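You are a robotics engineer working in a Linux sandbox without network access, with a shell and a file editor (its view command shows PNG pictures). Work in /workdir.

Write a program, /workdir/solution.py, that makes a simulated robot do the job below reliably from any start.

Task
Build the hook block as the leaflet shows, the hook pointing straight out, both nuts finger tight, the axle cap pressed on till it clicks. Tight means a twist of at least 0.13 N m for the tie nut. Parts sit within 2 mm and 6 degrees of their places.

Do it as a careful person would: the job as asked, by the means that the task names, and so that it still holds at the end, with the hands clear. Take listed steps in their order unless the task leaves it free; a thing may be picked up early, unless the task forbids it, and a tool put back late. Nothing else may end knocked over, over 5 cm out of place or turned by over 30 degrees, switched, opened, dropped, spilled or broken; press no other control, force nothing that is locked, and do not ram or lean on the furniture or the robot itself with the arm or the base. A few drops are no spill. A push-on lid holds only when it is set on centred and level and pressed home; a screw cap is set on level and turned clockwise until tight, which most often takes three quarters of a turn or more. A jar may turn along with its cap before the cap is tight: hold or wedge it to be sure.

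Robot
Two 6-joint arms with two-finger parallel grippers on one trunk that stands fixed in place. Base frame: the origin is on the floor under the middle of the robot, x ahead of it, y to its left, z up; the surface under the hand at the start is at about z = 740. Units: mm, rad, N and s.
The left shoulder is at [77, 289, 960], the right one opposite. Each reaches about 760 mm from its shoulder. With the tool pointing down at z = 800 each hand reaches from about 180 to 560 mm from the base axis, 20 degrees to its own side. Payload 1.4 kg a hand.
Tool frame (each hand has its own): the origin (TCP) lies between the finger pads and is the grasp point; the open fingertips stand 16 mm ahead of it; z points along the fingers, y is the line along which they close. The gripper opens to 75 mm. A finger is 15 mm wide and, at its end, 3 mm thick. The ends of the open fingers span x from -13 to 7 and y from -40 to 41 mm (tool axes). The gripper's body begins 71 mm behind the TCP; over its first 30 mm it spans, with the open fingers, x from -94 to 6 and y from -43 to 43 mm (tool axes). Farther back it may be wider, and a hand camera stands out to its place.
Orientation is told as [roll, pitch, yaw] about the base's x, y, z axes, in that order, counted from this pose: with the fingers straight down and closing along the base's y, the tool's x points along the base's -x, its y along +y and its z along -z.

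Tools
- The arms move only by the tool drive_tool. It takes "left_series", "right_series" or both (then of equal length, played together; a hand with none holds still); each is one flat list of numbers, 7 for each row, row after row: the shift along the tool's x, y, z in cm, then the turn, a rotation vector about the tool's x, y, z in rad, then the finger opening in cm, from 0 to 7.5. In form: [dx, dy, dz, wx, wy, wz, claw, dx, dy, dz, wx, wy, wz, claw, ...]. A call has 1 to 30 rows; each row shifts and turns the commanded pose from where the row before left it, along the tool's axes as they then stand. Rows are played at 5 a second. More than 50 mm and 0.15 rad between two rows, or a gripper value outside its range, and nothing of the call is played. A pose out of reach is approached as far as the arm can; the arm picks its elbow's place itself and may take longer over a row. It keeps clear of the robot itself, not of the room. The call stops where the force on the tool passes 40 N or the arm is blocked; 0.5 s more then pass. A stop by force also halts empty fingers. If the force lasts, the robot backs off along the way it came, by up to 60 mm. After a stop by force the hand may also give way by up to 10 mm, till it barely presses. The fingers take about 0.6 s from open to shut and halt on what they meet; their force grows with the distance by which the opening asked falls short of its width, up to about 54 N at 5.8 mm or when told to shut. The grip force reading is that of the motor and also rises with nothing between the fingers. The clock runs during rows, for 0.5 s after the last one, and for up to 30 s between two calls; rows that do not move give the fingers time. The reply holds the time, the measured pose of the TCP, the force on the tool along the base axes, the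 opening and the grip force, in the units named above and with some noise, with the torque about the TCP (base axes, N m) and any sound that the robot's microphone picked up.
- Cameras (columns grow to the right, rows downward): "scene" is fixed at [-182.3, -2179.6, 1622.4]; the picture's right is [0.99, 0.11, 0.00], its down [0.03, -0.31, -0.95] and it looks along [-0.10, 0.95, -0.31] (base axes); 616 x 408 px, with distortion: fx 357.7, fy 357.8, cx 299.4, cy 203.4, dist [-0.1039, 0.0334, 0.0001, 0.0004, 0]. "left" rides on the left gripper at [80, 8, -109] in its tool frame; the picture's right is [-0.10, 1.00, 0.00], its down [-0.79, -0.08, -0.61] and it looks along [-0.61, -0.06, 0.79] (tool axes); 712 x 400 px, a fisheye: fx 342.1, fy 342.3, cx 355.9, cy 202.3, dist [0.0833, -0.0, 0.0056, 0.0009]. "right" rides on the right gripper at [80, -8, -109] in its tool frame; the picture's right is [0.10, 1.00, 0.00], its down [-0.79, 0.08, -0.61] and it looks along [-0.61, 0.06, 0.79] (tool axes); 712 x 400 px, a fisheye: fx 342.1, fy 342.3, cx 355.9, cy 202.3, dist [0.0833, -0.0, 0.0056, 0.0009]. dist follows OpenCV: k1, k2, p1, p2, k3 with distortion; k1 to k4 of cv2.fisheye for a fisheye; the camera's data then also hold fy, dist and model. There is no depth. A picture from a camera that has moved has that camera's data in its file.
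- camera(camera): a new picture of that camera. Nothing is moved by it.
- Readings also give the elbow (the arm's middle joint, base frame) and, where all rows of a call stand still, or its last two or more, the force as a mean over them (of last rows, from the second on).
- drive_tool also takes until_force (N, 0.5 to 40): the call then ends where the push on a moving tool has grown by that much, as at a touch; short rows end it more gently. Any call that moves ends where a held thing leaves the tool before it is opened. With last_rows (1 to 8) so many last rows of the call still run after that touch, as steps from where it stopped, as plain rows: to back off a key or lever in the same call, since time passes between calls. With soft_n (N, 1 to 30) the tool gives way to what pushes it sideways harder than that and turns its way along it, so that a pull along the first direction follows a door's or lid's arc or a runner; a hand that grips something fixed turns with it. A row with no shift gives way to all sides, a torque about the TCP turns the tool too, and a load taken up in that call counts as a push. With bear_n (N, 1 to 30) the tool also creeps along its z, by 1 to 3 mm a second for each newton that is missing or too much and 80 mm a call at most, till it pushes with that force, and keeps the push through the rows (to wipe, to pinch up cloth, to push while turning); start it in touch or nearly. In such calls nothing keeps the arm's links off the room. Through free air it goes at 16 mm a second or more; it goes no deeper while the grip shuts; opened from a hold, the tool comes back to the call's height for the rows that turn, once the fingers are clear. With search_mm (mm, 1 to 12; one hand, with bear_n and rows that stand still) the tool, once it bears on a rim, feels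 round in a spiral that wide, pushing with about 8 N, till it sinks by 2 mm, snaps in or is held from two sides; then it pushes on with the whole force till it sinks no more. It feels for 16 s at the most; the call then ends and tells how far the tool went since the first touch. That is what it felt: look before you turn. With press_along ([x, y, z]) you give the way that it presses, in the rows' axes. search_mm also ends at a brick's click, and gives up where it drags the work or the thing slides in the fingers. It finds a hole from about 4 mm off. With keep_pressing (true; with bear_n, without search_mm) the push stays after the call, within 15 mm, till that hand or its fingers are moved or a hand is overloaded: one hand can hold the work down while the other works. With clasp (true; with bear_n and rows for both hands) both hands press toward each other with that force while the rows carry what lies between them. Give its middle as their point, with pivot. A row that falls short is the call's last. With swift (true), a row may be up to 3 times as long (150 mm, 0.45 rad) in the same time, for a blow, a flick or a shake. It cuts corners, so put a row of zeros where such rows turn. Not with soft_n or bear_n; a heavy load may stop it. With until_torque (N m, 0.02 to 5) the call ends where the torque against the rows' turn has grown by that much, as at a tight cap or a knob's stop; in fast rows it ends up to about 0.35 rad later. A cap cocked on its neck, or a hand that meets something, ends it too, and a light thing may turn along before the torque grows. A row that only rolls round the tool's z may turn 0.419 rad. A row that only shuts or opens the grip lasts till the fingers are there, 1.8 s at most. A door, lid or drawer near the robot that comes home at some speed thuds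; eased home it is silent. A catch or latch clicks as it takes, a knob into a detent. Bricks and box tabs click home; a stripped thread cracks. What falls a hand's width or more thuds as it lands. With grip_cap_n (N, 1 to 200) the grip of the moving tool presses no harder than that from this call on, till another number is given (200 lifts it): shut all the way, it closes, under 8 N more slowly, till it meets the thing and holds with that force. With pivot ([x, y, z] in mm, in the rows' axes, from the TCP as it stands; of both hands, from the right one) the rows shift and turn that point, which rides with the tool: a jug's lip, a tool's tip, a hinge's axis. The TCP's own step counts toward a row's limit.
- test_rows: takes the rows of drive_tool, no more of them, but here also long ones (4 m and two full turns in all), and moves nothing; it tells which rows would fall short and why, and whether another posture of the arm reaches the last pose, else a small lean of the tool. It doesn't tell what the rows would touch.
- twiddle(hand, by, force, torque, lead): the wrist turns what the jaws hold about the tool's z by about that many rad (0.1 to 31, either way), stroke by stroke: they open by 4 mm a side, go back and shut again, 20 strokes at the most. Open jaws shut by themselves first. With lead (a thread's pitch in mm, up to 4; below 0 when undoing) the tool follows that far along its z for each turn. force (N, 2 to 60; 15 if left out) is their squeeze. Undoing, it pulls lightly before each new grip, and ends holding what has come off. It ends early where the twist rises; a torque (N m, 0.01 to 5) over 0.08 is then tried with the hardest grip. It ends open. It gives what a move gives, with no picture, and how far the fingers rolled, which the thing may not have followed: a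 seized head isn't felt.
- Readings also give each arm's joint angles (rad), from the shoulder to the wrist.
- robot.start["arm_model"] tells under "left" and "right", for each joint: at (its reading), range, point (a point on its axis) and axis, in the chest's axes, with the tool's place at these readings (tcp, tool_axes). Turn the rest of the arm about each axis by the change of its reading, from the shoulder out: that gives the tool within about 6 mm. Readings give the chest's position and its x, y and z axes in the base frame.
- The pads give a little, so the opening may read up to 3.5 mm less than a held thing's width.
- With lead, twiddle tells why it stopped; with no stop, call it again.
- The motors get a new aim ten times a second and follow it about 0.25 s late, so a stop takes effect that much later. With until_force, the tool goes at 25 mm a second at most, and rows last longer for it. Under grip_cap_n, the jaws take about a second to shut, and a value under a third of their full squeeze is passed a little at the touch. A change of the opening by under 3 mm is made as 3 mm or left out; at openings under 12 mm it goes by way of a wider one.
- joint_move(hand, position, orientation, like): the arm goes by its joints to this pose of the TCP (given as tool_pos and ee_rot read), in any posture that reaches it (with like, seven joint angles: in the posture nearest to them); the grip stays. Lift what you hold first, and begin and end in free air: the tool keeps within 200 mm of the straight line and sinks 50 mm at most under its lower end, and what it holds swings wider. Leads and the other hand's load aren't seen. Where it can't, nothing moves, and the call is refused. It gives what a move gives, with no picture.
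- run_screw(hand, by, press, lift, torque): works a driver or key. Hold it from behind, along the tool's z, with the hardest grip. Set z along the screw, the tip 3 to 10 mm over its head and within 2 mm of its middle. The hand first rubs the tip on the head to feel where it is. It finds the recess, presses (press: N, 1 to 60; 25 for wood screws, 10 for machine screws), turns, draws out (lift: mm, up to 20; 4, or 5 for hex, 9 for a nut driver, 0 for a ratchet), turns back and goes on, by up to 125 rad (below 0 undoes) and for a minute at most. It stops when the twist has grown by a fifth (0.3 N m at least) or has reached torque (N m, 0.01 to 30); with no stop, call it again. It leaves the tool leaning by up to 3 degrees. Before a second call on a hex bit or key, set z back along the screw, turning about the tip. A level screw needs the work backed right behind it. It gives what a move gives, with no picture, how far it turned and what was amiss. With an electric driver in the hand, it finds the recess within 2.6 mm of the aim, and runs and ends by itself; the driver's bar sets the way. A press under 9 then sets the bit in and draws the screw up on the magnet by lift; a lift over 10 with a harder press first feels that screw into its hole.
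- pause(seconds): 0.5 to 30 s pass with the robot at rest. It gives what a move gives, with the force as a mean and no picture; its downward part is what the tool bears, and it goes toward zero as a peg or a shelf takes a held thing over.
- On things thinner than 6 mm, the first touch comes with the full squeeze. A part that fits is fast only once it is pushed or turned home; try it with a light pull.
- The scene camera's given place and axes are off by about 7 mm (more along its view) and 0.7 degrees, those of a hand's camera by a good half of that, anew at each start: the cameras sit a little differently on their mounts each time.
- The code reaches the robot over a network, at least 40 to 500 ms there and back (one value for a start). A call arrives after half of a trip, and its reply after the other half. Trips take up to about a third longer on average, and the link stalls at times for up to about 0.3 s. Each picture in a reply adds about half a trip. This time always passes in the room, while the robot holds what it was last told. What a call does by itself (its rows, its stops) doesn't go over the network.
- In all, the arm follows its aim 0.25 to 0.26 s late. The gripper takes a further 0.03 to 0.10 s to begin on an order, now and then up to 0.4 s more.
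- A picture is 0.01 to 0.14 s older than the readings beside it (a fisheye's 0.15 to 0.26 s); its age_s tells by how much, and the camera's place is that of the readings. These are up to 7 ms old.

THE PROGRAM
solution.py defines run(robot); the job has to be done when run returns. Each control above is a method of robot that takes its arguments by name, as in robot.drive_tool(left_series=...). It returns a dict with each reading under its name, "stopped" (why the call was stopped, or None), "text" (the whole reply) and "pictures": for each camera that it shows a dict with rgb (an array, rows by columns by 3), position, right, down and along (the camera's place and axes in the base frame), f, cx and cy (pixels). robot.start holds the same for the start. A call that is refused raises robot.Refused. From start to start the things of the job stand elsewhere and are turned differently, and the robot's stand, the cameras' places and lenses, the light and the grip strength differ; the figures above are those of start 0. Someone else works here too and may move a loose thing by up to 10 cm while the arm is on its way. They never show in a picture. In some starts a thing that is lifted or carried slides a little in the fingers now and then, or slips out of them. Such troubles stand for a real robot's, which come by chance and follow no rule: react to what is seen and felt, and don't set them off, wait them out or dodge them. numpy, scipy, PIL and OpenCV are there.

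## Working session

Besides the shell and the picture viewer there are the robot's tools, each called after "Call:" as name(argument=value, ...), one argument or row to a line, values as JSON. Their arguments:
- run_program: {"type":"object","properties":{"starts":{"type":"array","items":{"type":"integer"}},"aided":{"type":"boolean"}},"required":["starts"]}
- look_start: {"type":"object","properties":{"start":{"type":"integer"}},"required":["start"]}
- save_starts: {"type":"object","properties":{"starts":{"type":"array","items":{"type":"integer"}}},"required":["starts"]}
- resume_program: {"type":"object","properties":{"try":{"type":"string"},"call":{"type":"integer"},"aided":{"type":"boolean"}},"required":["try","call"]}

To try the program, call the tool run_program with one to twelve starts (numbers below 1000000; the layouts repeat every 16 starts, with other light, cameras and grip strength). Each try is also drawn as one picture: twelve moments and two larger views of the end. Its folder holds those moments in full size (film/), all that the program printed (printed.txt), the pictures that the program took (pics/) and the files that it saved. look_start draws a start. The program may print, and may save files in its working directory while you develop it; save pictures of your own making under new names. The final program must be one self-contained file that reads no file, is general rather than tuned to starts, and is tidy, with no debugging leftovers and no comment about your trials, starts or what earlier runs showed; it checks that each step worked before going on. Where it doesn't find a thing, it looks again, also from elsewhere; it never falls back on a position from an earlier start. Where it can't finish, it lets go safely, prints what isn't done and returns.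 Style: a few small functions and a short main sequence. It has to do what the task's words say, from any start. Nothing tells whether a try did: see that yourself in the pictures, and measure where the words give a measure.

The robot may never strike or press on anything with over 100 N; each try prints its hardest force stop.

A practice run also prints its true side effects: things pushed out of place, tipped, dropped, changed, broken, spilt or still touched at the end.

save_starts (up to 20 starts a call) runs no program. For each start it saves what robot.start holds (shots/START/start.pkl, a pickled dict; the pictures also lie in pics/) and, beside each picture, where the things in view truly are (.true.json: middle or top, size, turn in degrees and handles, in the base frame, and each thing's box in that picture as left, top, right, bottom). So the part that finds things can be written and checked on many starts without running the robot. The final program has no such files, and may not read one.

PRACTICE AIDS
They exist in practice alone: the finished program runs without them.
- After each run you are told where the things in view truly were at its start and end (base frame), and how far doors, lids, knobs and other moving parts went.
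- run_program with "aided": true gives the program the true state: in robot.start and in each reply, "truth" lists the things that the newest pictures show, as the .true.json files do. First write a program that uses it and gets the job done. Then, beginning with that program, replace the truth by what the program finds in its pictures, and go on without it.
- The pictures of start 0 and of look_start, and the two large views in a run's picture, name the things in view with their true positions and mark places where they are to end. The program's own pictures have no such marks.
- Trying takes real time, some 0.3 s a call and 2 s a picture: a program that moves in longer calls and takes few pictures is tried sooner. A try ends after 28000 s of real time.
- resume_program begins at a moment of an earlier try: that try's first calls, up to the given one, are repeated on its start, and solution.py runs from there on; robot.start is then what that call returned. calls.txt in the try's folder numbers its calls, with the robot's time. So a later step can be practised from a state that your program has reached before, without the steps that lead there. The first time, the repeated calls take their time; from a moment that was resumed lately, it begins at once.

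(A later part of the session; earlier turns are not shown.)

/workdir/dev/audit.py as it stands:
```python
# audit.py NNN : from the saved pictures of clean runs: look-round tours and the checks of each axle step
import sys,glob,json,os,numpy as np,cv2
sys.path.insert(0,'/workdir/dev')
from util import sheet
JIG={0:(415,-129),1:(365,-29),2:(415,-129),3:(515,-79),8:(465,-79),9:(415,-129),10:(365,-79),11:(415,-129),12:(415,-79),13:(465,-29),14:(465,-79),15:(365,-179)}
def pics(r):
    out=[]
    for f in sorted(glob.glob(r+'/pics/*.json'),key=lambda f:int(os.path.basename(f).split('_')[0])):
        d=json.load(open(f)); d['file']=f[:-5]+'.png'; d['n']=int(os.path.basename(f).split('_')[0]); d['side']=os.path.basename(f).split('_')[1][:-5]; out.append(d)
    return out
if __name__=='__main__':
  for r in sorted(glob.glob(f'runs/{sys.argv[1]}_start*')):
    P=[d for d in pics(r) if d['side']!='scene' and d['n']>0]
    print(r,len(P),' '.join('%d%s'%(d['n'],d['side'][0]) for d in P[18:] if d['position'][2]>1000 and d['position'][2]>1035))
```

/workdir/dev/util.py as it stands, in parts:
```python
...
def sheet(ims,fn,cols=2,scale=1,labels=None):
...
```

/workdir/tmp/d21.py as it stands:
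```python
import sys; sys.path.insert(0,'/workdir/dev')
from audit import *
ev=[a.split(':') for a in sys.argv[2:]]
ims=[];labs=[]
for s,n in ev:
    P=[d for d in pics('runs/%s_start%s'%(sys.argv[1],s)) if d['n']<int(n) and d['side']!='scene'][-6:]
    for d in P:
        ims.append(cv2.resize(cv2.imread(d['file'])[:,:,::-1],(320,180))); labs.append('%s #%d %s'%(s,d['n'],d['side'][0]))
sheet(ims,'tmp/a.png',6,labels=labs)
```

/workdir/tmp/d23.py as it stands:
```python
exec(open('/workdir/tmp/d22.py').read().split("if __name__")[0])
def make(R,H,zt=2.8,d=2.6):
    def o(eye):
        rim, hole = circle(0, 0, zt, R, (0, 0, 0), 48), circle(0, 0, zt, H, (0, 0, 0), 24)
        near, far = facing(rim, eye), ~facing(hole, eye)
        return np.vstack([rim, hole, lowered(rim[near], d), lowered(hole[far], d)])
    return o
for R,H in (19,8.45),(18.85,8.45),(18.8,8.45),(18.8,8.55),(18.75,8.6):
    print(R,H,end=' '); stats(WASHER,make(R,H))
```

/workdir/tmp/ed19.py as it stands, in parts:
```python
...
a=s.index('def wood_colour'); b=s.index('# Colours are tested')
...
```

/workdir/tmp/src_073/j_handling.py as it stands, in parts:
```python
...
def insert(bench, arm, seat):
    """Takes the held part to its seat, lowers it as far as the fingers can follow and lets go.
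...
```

View /workdir/tmp/a.png

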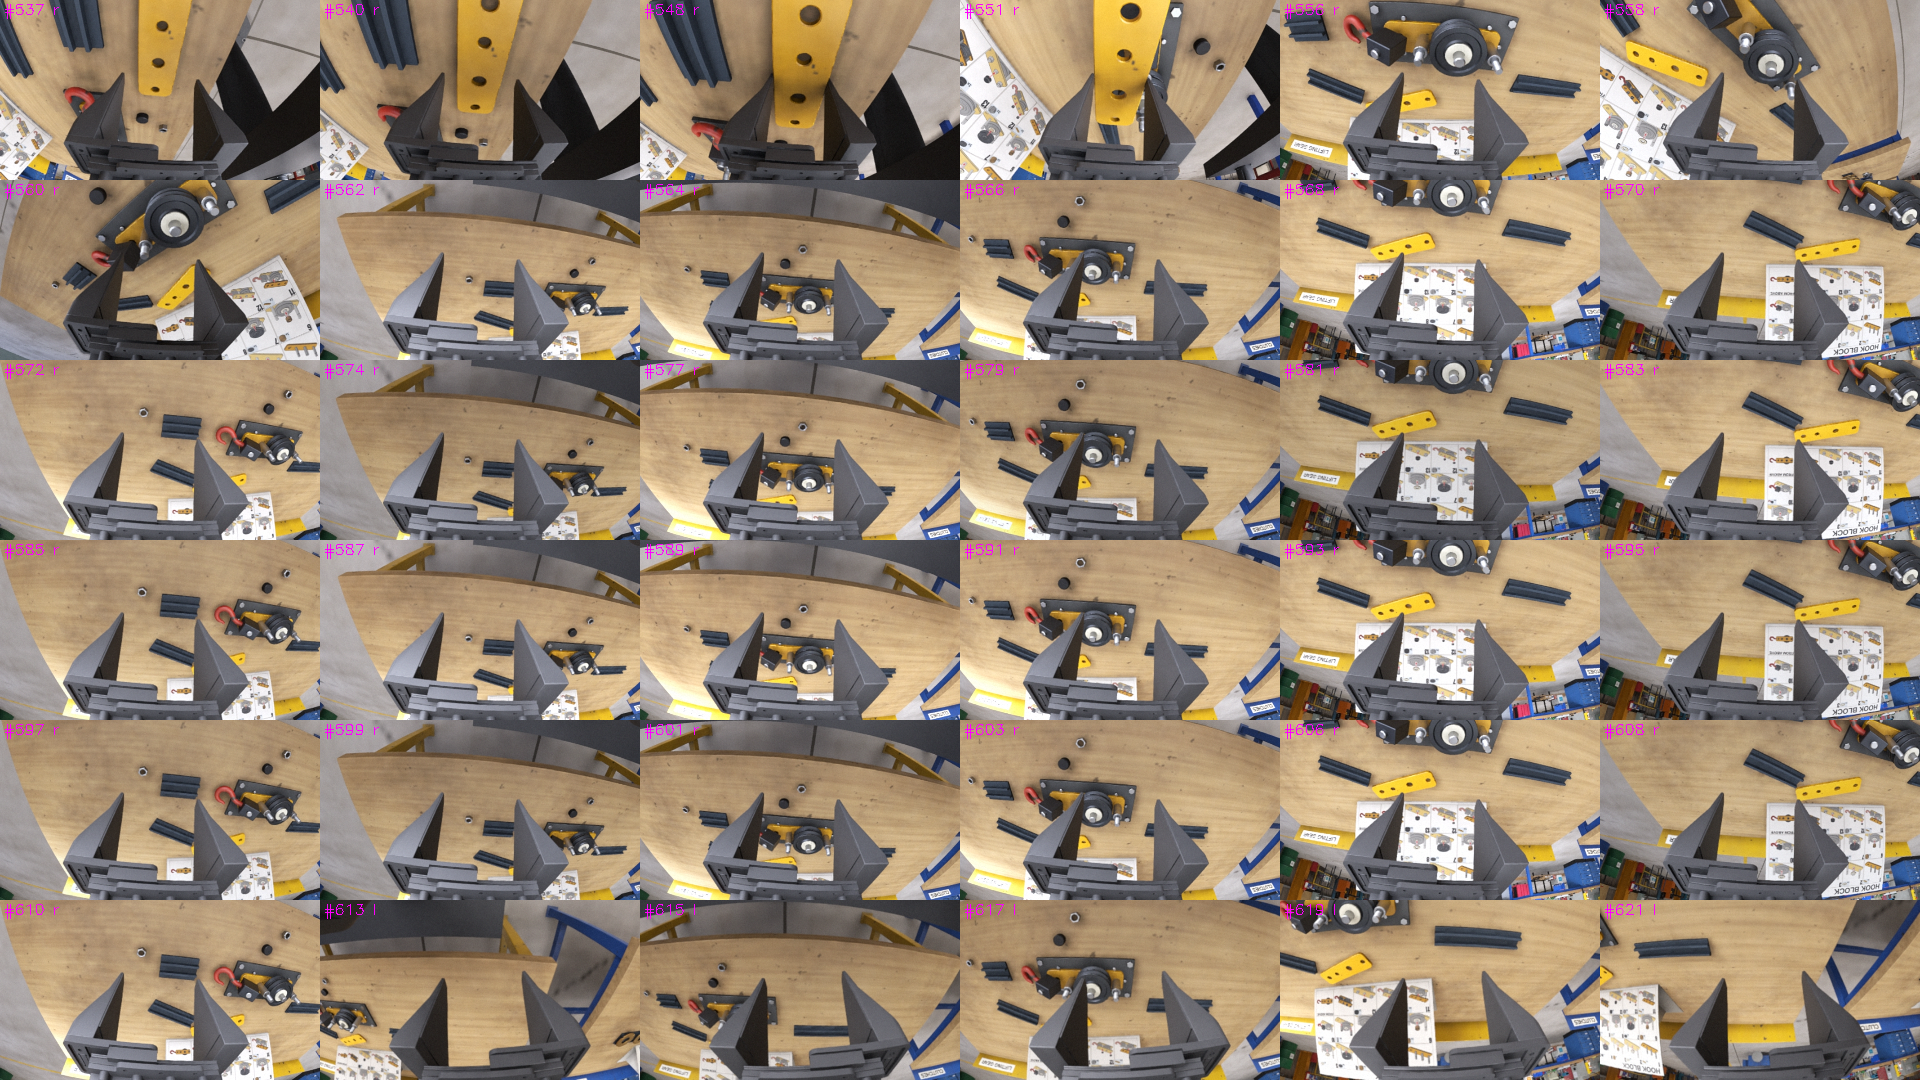

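```bash
cd /workdir && cat tmp/d22.py; grep -n "CHEEK = " -B3 -A14 src/f_parts.py; sed -n 140,175p src/h_plan.py; python3 - <<'P'
import sys; sys.path.insert(0,'/workdir/dev')
from audit import *
P=[d for d in pics('runs/074_start318') if 490<=d['n']<=558 and d['side']!='scene']
print([(d['n'],d['side'][0],np.round(d['position']).tolist()) for d in P])
P=P[-12:]
ims=[cv2.resize(cv2.imread(d['file'])[:,:,::-1],(480,270)) for d in P]
labs=['#%d %s'%(d['n'],d['side'][0]) for d in P]
sheet(ims,'tmp/a.png',4,labels=labs)
P
```

```text
import sys,glob,pickle,time; sys.path.insert(0,'/workdir/dev')
import audit
for f in sorted(glob.glob('/workdir/src/[a-y]_*.py')): exec(open(f).read())
np.set_printoptions(linewidth=200,suppress=True,precision=2)
class R: pass
def setup(s,J,N,nb,kind):
    r=R(); r.start=pickle.load(open(f'shots/{s}/start.pkl','rb')); b=Bench(r)
    for a in b.arms: a.base=pose((-J[0],-J[1],-740))
    b.built=[Part(x.kind,x.pose()) for x in SEATS[:nb]]
    try: b.fixtures,L,b.inland=pickle.load(open(f'tmp/c{s}.pkl','rb')); b.loose=[Part(KINDS[k],T,sc) for k,T,sc in L]; return b
    except FileNotFoundError: pass
    P=[d for d in audit.pics(f'runs/072_start{s}') if d['n'] in N]
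    for d in P: d['rgb']=cv2.imread(d['file'])[:,:,::-1].copy()
    hue=wood_hue(P); V=[]
    for d in P:
        v=View(d,pose(np.array(d['position'])-(*J,740),Rotation.from_matrix(np.transpose([d['right'],d['down'],d['along']])).as_matrix()),hue)
        a=b.arms[d['side']=='left']; a.hue=hue; v=a.view(d,v.T@inv(a.mount),OPEN)
        T,m,_=max((v.fit(jig_outline,pose((dx,dy,0)),spread(.06,.06,15,12),[(pose((dx,dy,0))@x[0],*x[1:]) for x in b.block()],16,reaches=(10,8,6,4,3,2,1.5)) for dx in(-30,-15,0,15,30) for dy in(-20,0,20)),key=lambda f:f[1])
        print(d['n'],round(m,2),T[:3,3])
        if m>.5: v.T=inv(T)@v.T; V.append(v)
    b.fixtures,b.inland=find_leaflet(V),find_table(V); b.notice(V,kind); b.fixtures+=find_rests(V,b.solids())
    pickle.dump((b.fixtures,[(KINDS.index(p.kind),p.T,p.score) for p in b.loose],b.inland),open(f'tmp/c{s}.pkl','wb')); return b
CASES={305:((365,-29),[289,291,304,310,312,315,321,323],6,WASHER),308:((465,-79),[469,471,478,480,486,490,492],9,CROSSHEAD)}
if __name__=='__main__':
  s=int(sys.argv[1]); b=setup(s,*CASES[s]); kind=CASES[s][3]
  print([(f[0][:3,3].round(),round(rotvec(f[0])[2],2),*np.round(f[1:])) for f in b.fixtures])
  for p in b.loose: print(p.kind.name,p.T[:3,3],p.T[:3,2],p.T[:3,1],round(p.score,2))
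  p=[p for p in b.loose if p.kind is kind][0]
  for a in b.arms:
    for name,S in(('none',[]),('block',b.block()),('+fix',b.block()+b.fixtures),('all',b.solids(p))): print(a.side,name,rate(a,kind,p.T@kind.holds,S).min(0))
  t=time.time(); m=plan(b,SEATS[len(b.built)]); print(m.cost,m.arm.side,m.grip,m.seats,m.goal[:3,3],m.goal[:3,2],(m.part.T@m.reach)[:3],time.time()-t)
214-                  44: [rolled_grip(roll, yaw) for yaw in (0, np.pi) for roll in (.8, 1.57, 2.35, -.8, -1.57, -2.35)]},
215-                 60, ROUND[:1], .2, 1.2, stands=HOOK_RESTS[:3],
216-                 rough=[(56, rolled_grip(roll, yaw, -5, tilt)) for roll in ACROSS for yaw in ACROSS for tilt in TILTS])
217:CHEEK = Kind('drilled cheek', 1, [(pose(), 27, 94, 12, 8)], cheek_outline,
218-             Look((yellow, 18, 40, (0, 0, 8)),
219-                  [(yellow, rectangle(20, 84, 8, 8, ANY, 20)[:, :3]), (dark, np.array([(0, y, 8) for y, _ in CHEEK_HOLES]))],
220-                  [lying(0), lying(16)])
221-             .and_leaning(*(lying(10, side * np.array(turn)) for side in (1, -1) for turn in ((.1, 0, 0), (0, .35, 0)))),
222-             {54: [grip(0, tilt, yaw=yaw) for yaw in ACROSS for tilt in (0, .2, .4)]}, 60, ROUND[:1], sway=.05, spare=20,
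223-             holds=np.array([pose((0, 0, -18 * abs(roll)), (0, roll, 0)) for roll in np.linspace(-.3, .3, 9)]),
224-             rough=[*((54, grip(0, tilt, yaw=yaw)) for yaw in ACROSS for tilt in (.6, .75)),
225-                    *((21, grip(2, tilt, x, AXLE, yaw)) for x in (22, -22) for yaw in ACROSS for tilt in (0, .3))])
226-NUT = toppling('nut', 11, 12, from_either_end(nut_outline, 12),
227-               Look((grey, 6, 17, (0, 0, 12)), [(grey, ring(8, 12))]).and_lying(9.5, 12, np.pi / 2),
228-               {19: [grip(0, tilt) for tilt in TILTS]}, 25, ROUND[::4],
229-               [(22, grip(0, tilt, yaw=np.pi / 2)) for tilt in (.92, -.65)])
230-CAP = Kind('axle cap', 1, [post(0, 0, 0, 13, 13)], ring_outline(12.8, 0, 12.5, DARK),
231-           [Look((charcoal, 8, 21, (0, 0, 12)), [(charcoal, ring(9, 13)), (charcoal, ring(3, 13))])],
    askew = (norm(kind.holds[:, :2, 2], axis=1, keepdims=True) / .15) ** 3
    takes = {(arm, part): rate(arm, kind, part.T @ kind.holds, bench.solids(part)) + bench.awkward(arm, part) + askew
             + blindness(arm, part.T @ kind.holds[:, None] @ kind.grips, bench.block()) + 6 * ~kind.exact
             for arm in bench.arms for part in parts}

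    def moves(goals, costs, seats):
        for (arm, part), take in takes.items():
            take = np.where((askew > .01) & seats, np.inf, take)
            total = take.min(0) + costs[arm]
            goal, grip = np.unravel_index(total.argmin(), total.shape)
            reach = kind.holds[take[:, grip].argmin()] @ kind.grips[grip]
            yield Move(total.min(), arm, part, reach, grip, goals[goal], seats)

    best = min(moves(goals, puts, True), key=lambda move: move.cost)
    if best.cost > RELAY + 2 + min(take.min() for take in takes.values()):
        best = min(best, *moves(*relays(bench, kind, puts), False), key=lambda move: move.cost)
    return best


def handiest(bench, costs_for, name):
    """Makes way for the arm with the least of some costs. Returns it and the index of that cost."""
    costs = {arm: costs_for(arm) + .3 * (arm is not bench.busy) for arm in bench.arms}
    arm = min(costs, key=lambda arm: costs[arm].min())
    if not np.isfinite(costs[arm].min()):
        raise Trouble(f'{name} is out of reach')
    return bench.use(arm), costs[arm].argmin()


def best_goal(bench, arm, goals, costs=0):
    """The goal that is the easiest to reach, as the part now lies in the fingers."""
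    costs = costs + rate(arm, arm.kind, goals, bench.solids(), held=True)[:, 0]
    if not np.isfinite(costs.min()):
        raise Trouble(f'the {arm.kind.name} lies badly in the fingers')
    return goals[costs.argmin()]
[(491, 'r', [475.0, -241.0, 930.0]), (496, 'r', [477.0, -241.0, 912.0]), (501, 'r', [475.0, -241.0, 912.0]), (507, 'r', [476.0, -240.0, 911.0]), (510, 'r', [476.0, -242.0, 902.0]), (516, 'r', [360.0, -154.0, 975.0]), (518, 'r', [582.0, -231.0, 933.0]), (520, 'r', [583.0, -228.0, 902.0]), (528, 'r', [582.0, -228.0, 878.0]), (537, 'r', [352.0, -399.0, 902.0]), (540, 'r', [356.0, -401.0, 872.0]), (548, 'r', [355.0, -402.0, 845.0]), (551, 'r', [488.0, -249.0, 944.0]), (556, 'r', [361.0, -87.0, 975.0]), (558, 'r', [396.0, -159.0, 974.0])]
```

View /workdir/tmp/a.png

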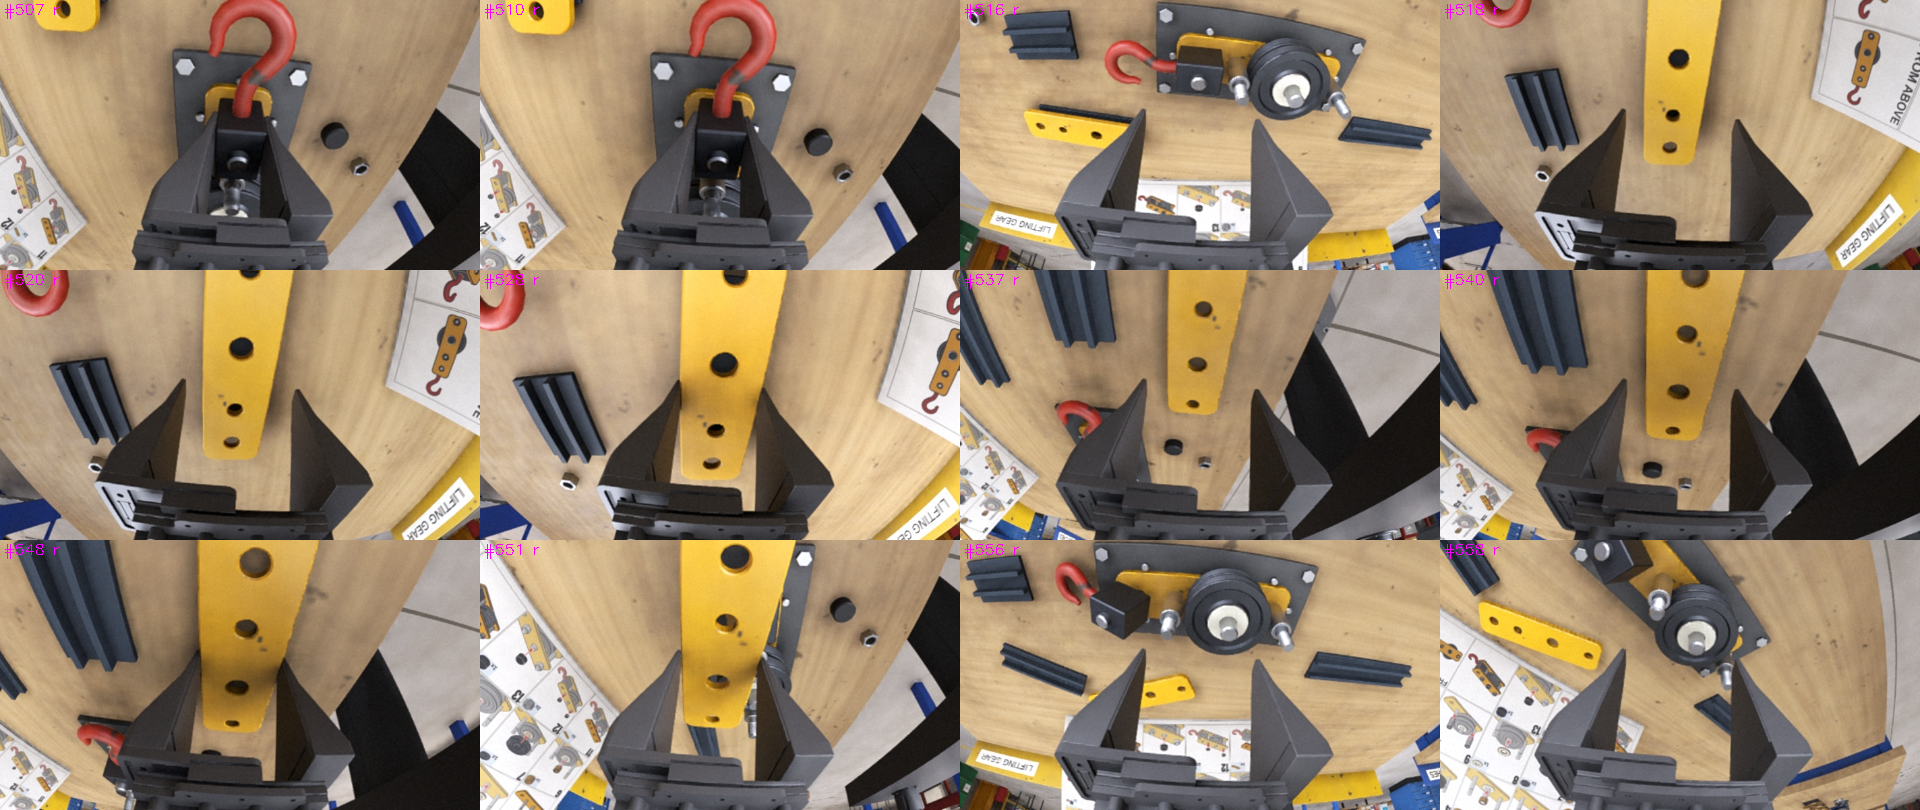

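```bash
cd /workdir && ls shots | grep -E '^(14|302|318)$'; sed -e 's/072_start/074_start/' -e "s#shots/{s}/start.pkl#shots/308/start.pkl#" -e 's/^CASES={/CASES={318:((465,-79),[556,558,560,568,570,581,583],10,CHEEK),/' tmp/d22.py > tmp/d23.py; time timeout 250 python3 tmp/d23.py 318 2>&1 | cut -c1-400
```

```text
14
556 0.63 [10.38  2.49 -6.72]
558 0.72 [ 6.14 10.28 -6.92]
560 0.65 [ 7.98 -5.74 -6.58]
568 0.63 [12.33  1.4  -3.75]
570 0.7 [10.77  0.15 -5.98]
581 0.65 [11.58  1.78 -4.56]
583 0.69 [10.98  0.81 -6.39]
[(array([303., -37., -21.]), np.float64(0.12), np.int64(60), np.int64(210), np.int64(0), np.int64(282)), (array([ -17., -255.,    0.]), np.float64(0.0), np.float64(29.0), np.float64(45.0), np.float64(2.0), np.float64(16.0)), (array([ 81., 266.,   0.]), np.float64(0.0), np.float64(25.0), np.float64(100.0), np.float64(2.0), np.float64(16.0)), (array([ 141., -246.,    0.]), np.float64(-0.42), np.floa
drilled cheek [186.91 -87.84  -0.15] [0. 0. 1.] [-0.4   0.91 -0.  ] 0.8
nut [ -47.06 -349.24    0.  ] [-0.  0.  1.] [ 0.16  0.99 -0.  ] 0.52
axle cap [-97.6  -49.71  -0.06] [-0.  0.  1.] [ 0.  1. -0.] 0.57
right none [inf inf inf inf inf inf inf inf inf inf inf inf inf inf inf inf inf inf]
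right block [inf inf inf inf inf inf inf inf inf inf inf inf inf inf inf inf inf inf]
right +fix [inf inf inf inf inf inf inf inf inf inf inf inf inf inf inf inf inf inf]
right all [inf inf inf inf inf inf inf inf inf inf inf inf inf inf inf inf inf inf]
left none [inf inf inf inf inf inf inf inf inf inf inf inf inf inf inf inf inf inf]
left block [inf inf inf inf inf inf inf inf inf inf inf inf inf inf inf inf inf inf]
left +fix [inf inf inf inf inf inf inf inf inf inf inf inf inf inf inf inf inf inf]
left all [inf inf inf inf inf inf inf inf inf inf inf inf inf inf inf inf inf inf]
inf right 0 True [ 0.  0. 58.] [0. 0. 1.] [[  0.4   -0.87   0.27 183.16]
 [ -0.91  -0.39   0.12 -91.01]
 [  0.    -0.29  -0.96   9.74]] 0.41979050636291504
real	0m14.175s
user	0m13.694s
sys	0m0.531s
```

```bash
cd /workdir && python3 dev/stack.py 074 && cp tmp/a.png tmp/b.png && python3 tmp/d21.py 074 314:362 315:62 316:97 319:205 319:590 319:628 320:94 321:222 323:251 323:285
```

```text
(no output)
```

View /workdir/tmp/a.png

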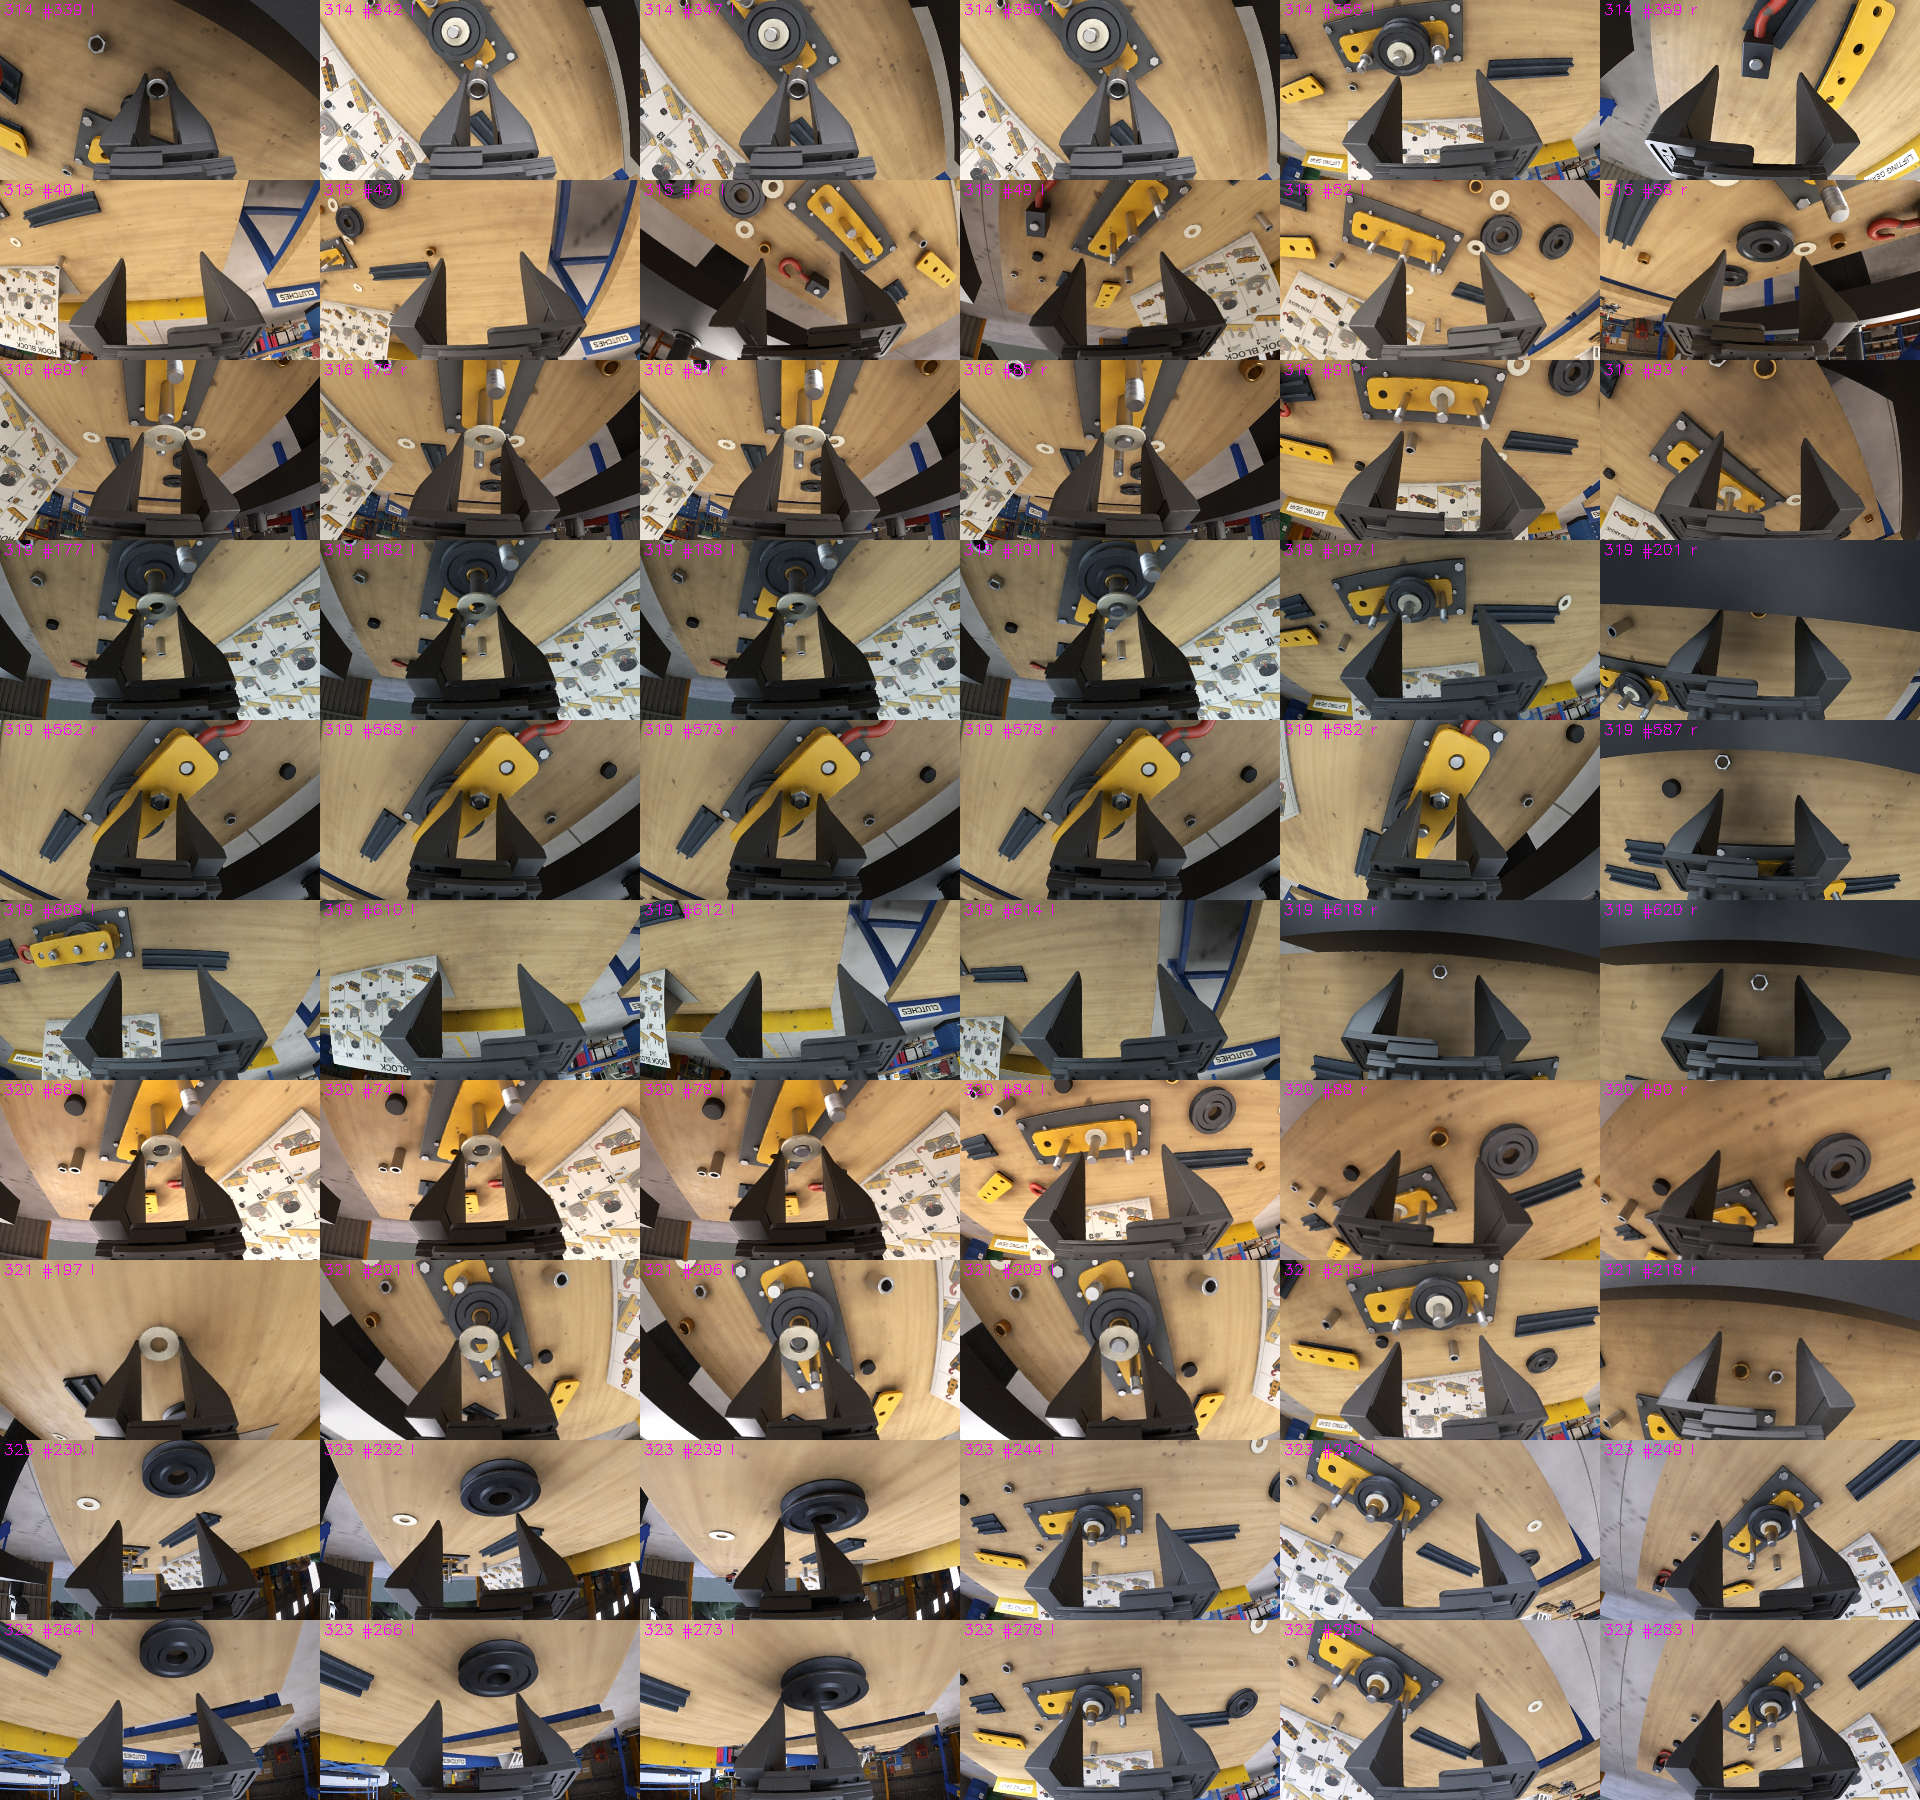

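View /workdir/tmp/b.png

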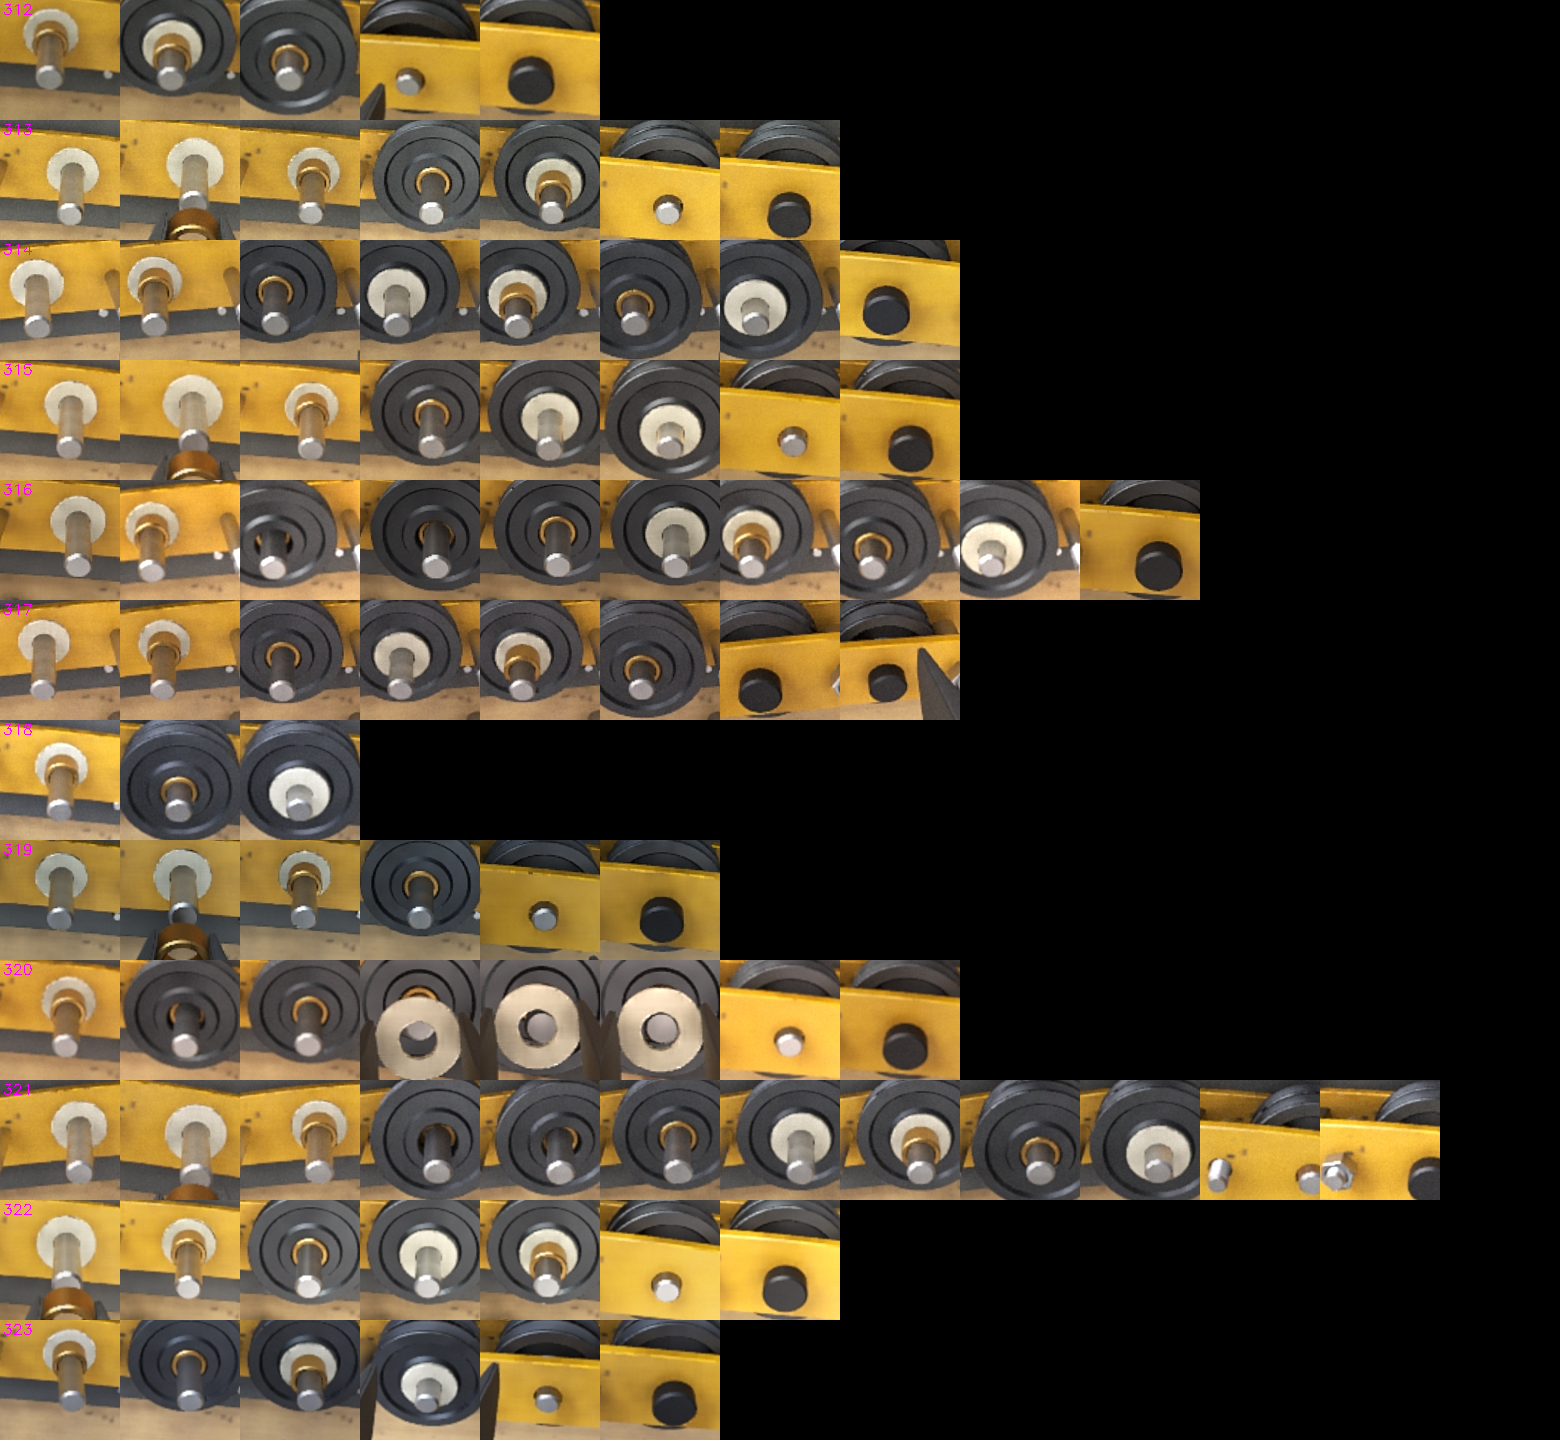

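```bash
cd /workdir && python3 - <<'P'
import sys; sys.path.insert(0,'/workdir/dev')
from audit import *
P=[d for d in pics('runs/074_start319') if 585<=d['n']<=800 and d['side']!='scene' and d['position'][2]<960]
print([(d['n'],d['side'][0],np.round(d['position']).tolist()) for d in P])
P=P[:24]
ims=[cv2.resize(cv2.imread(d['file'])[:,:,::-1],(400,225)) for d in P]
labs=['#%d %s'%(d['n'],d['side'][0]) for d in P]
sheet(ims,'tmp/a.png',4,labels=labs)
P
sed -n 592,640p runs/074_start319/calls.txt; ls runs/074_start319; sed -n 1,200p src/z_*.py
```

```text
[(587, 'r', [162.0, -230.0, 940.0]), (618, 'r', [198.0, -287.0, 948.0]), (620, 'r', [183.0, -285.0, 919.0]), (641, 'r', [196.0, -288.0, 951.0]), (643, 'r', [183.0, -285.0, 918.0]), (663, 'r', [197.0, -287.0, 948.0]), (666, 'r', [184.0, -285.0, 920.0]), (689, 'r', [196.0, -288.0, 948.0]), (691, 'r', [184.0, -286.0, 919.0]), (713, 'r', [197.0, -287.0, 948.0]), (715, 'r', [184.0, -286.0, 920.0]), (753, 'r', [198.0, -286.0, 949.0]), (755, 'r', [186.0, -286.0, 919.0]), (763, 'r', [186.0, -288.0, 896.0]), (773, 'l', [226.0, 60.0, 936.0]), (775, 'l', [222.0, 66.0, 905.0]), (782, 'l', [221.0, 69.0, 881.0])]
592 1215.8 s drive_tool
593 1216.8 s drive_tool
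594 1219.3 s drive_tool
595 1221.2 s drive_tool
596 1224.2 s drive_tool
597 1224.3 s camera
598 1228.8 s drive_tool
599 1228.9 s camera
600 1231.6 s drive_tool
601 1231.9 s camera
602 1234.3 s drive_tool
603 1234.4 s camera
604 1238.3 s drive_tool
605 1238.4 s camera
606 1240.6 s drive_tool
607 1240.7 s camera
608 1272.3 s drive_tool
609 1272.4 s camera
610 1274.2 s drive_tool
611 1274.3 s camera
612 1276.0 s drive_tool
613 1277.3 s drive_tool
614 1278.7 s drive_tool
615 1280.1 s drive_tool
616 1281.5 s drive_tool
617 1283.3 s drive_tool
618 1284.2 s drive_tool
619 1287.1 s drive_tool
620 1288.8 s drive_tool
621 1291.9 s drive_tool
622 1292.0 s camera
623 1296.3 s drive_tool
624 1296.3 s camera
625 1299.2 s drive_tool
626 1299.2 s camera
627 1301.7 s drive_tool
628 1301.8 s camera
629 1305.6 s drive_tool
630 1305.7 s camera
631 1308.0 s drive_tool
632 1308.1 s camera
633 1338.0 s drive_tool
634 1338.0 s camera
635 1339.9 s drive_tool
636 1340.0 s camera
637 1341.7 s drive_tool
638 1343.0 s drive_tool
639 1344.4 s drive_tool
640 1346.2 s drive_tool
calls.txt
film
film.png
pics
printed.txt
solution.py
def run(robot):
    bench, left = Bench(robot), list(SEATS)
    try:
        bench.survey()
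        while left:
            build(bench, left[0])
            left.pop(0)
        straighten(bench, next(seat for seat in SEATS if seat.kind is CROSSHEAD))
        print('The hook block is built.')
    except Exception as trouble:
        print(f'Stopped: {trouble}. Not done:', ', '.join([seat.kind.name for seat in left] + ['hook straight out']))
    withdraw(bench)
```

View /workdir/tmp/a.png

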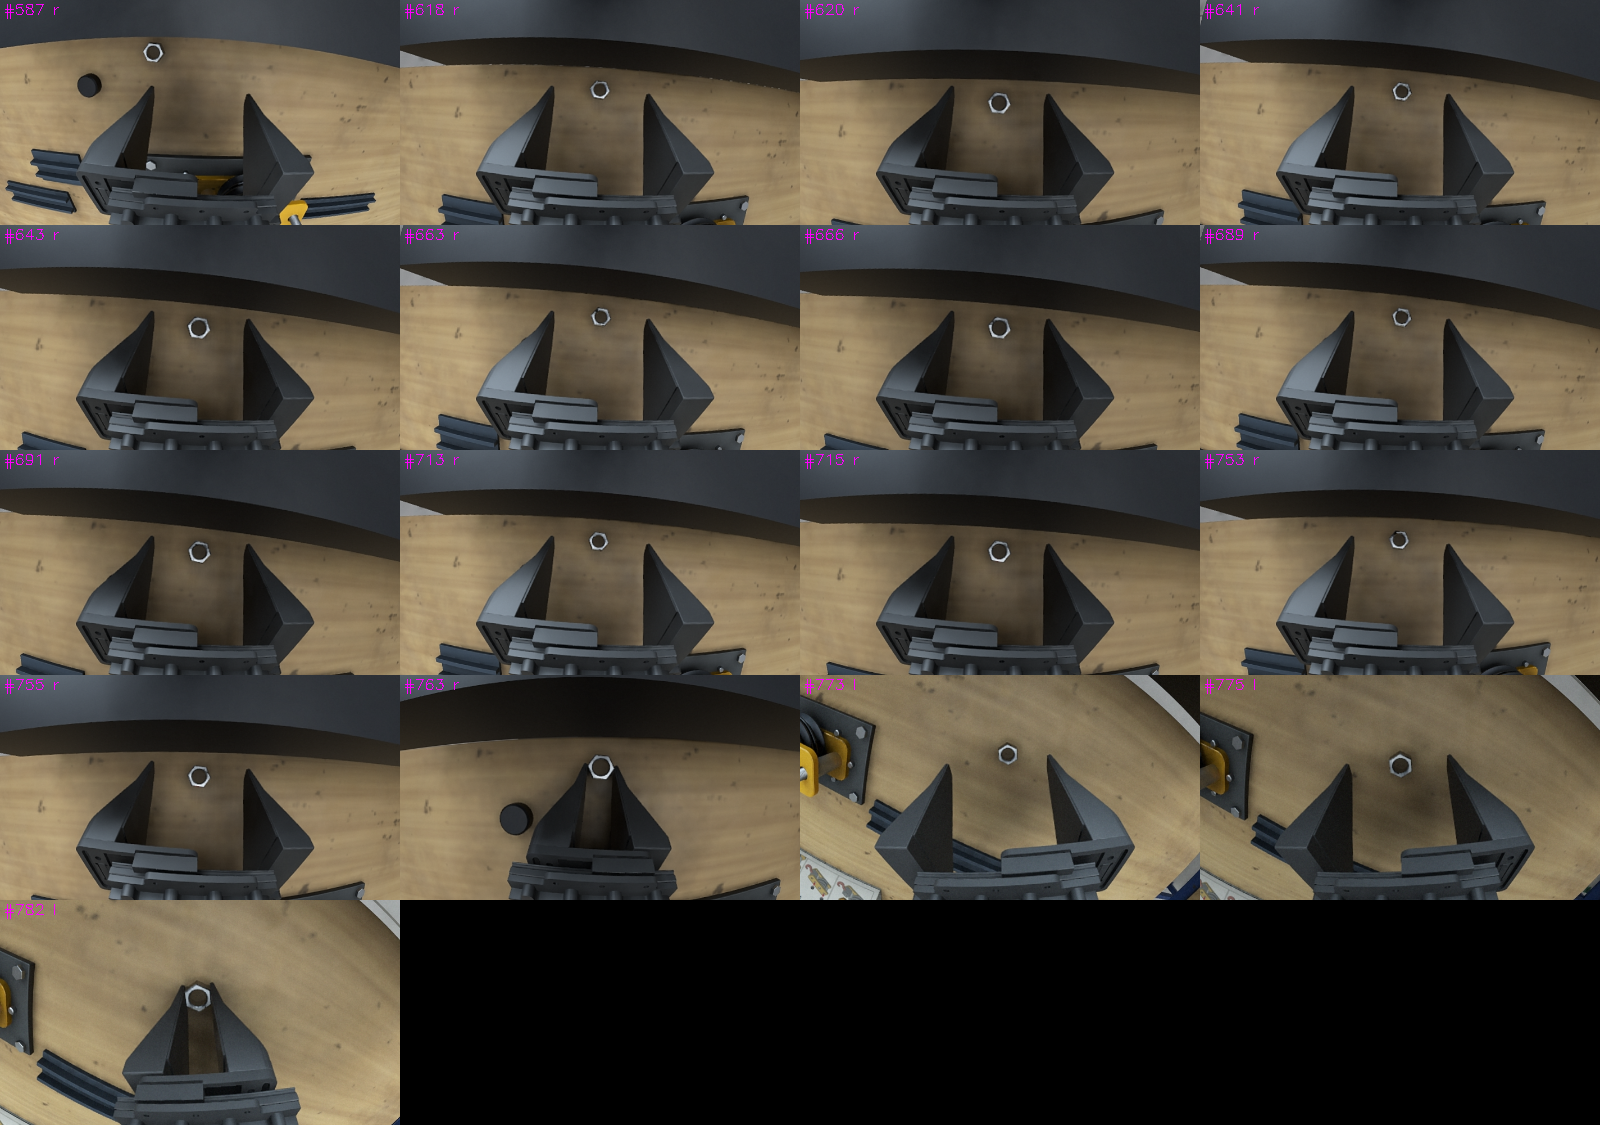

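```bash
cd /workdir && cmp solution.py runs/074_start323/solution.py && echo same-as-tried; python3 -m pyflakes solution.py; grep -n -i -E "open\(|pickle|truth|/workdir|debug|todo|trial|start [0-9]|earlier run" solution.py; grep -n "print(" solution.py; head -16 solution.py
```

```text
same-as-tried
353:                trials = np.array([carry(nudged(T, step), outline[:, :3]) for step in np.eye(7, 6, -1) * 1e-4])
354:                miss = ((self.project(trials) - found) * inward).sum(2)
1765:        print('The hook block is built.')
1767:        print(f'Stopped: {trouble}. Not done:', ', '.join([seat.kind.name for seat in left] + ['hook straight out']))
"""Builds the hook block on its jig, guided by the two hand cameras.

All places are in the jig's frame, in mm: the origin is on the table under the middle of the
studded cheek, z is up and the hook is to point along -y. Poses are 4 x 4 matrices.
"""
import contextlib
import dataclasses
import functools
import itertools

import cv2
import numpy as np
from numpy.linalg import inv, norm
from scipy.ndimage import gaussian_filter1d
from scipy.spatial.transform import Rotation
python3.13: No module named pyflakes
```

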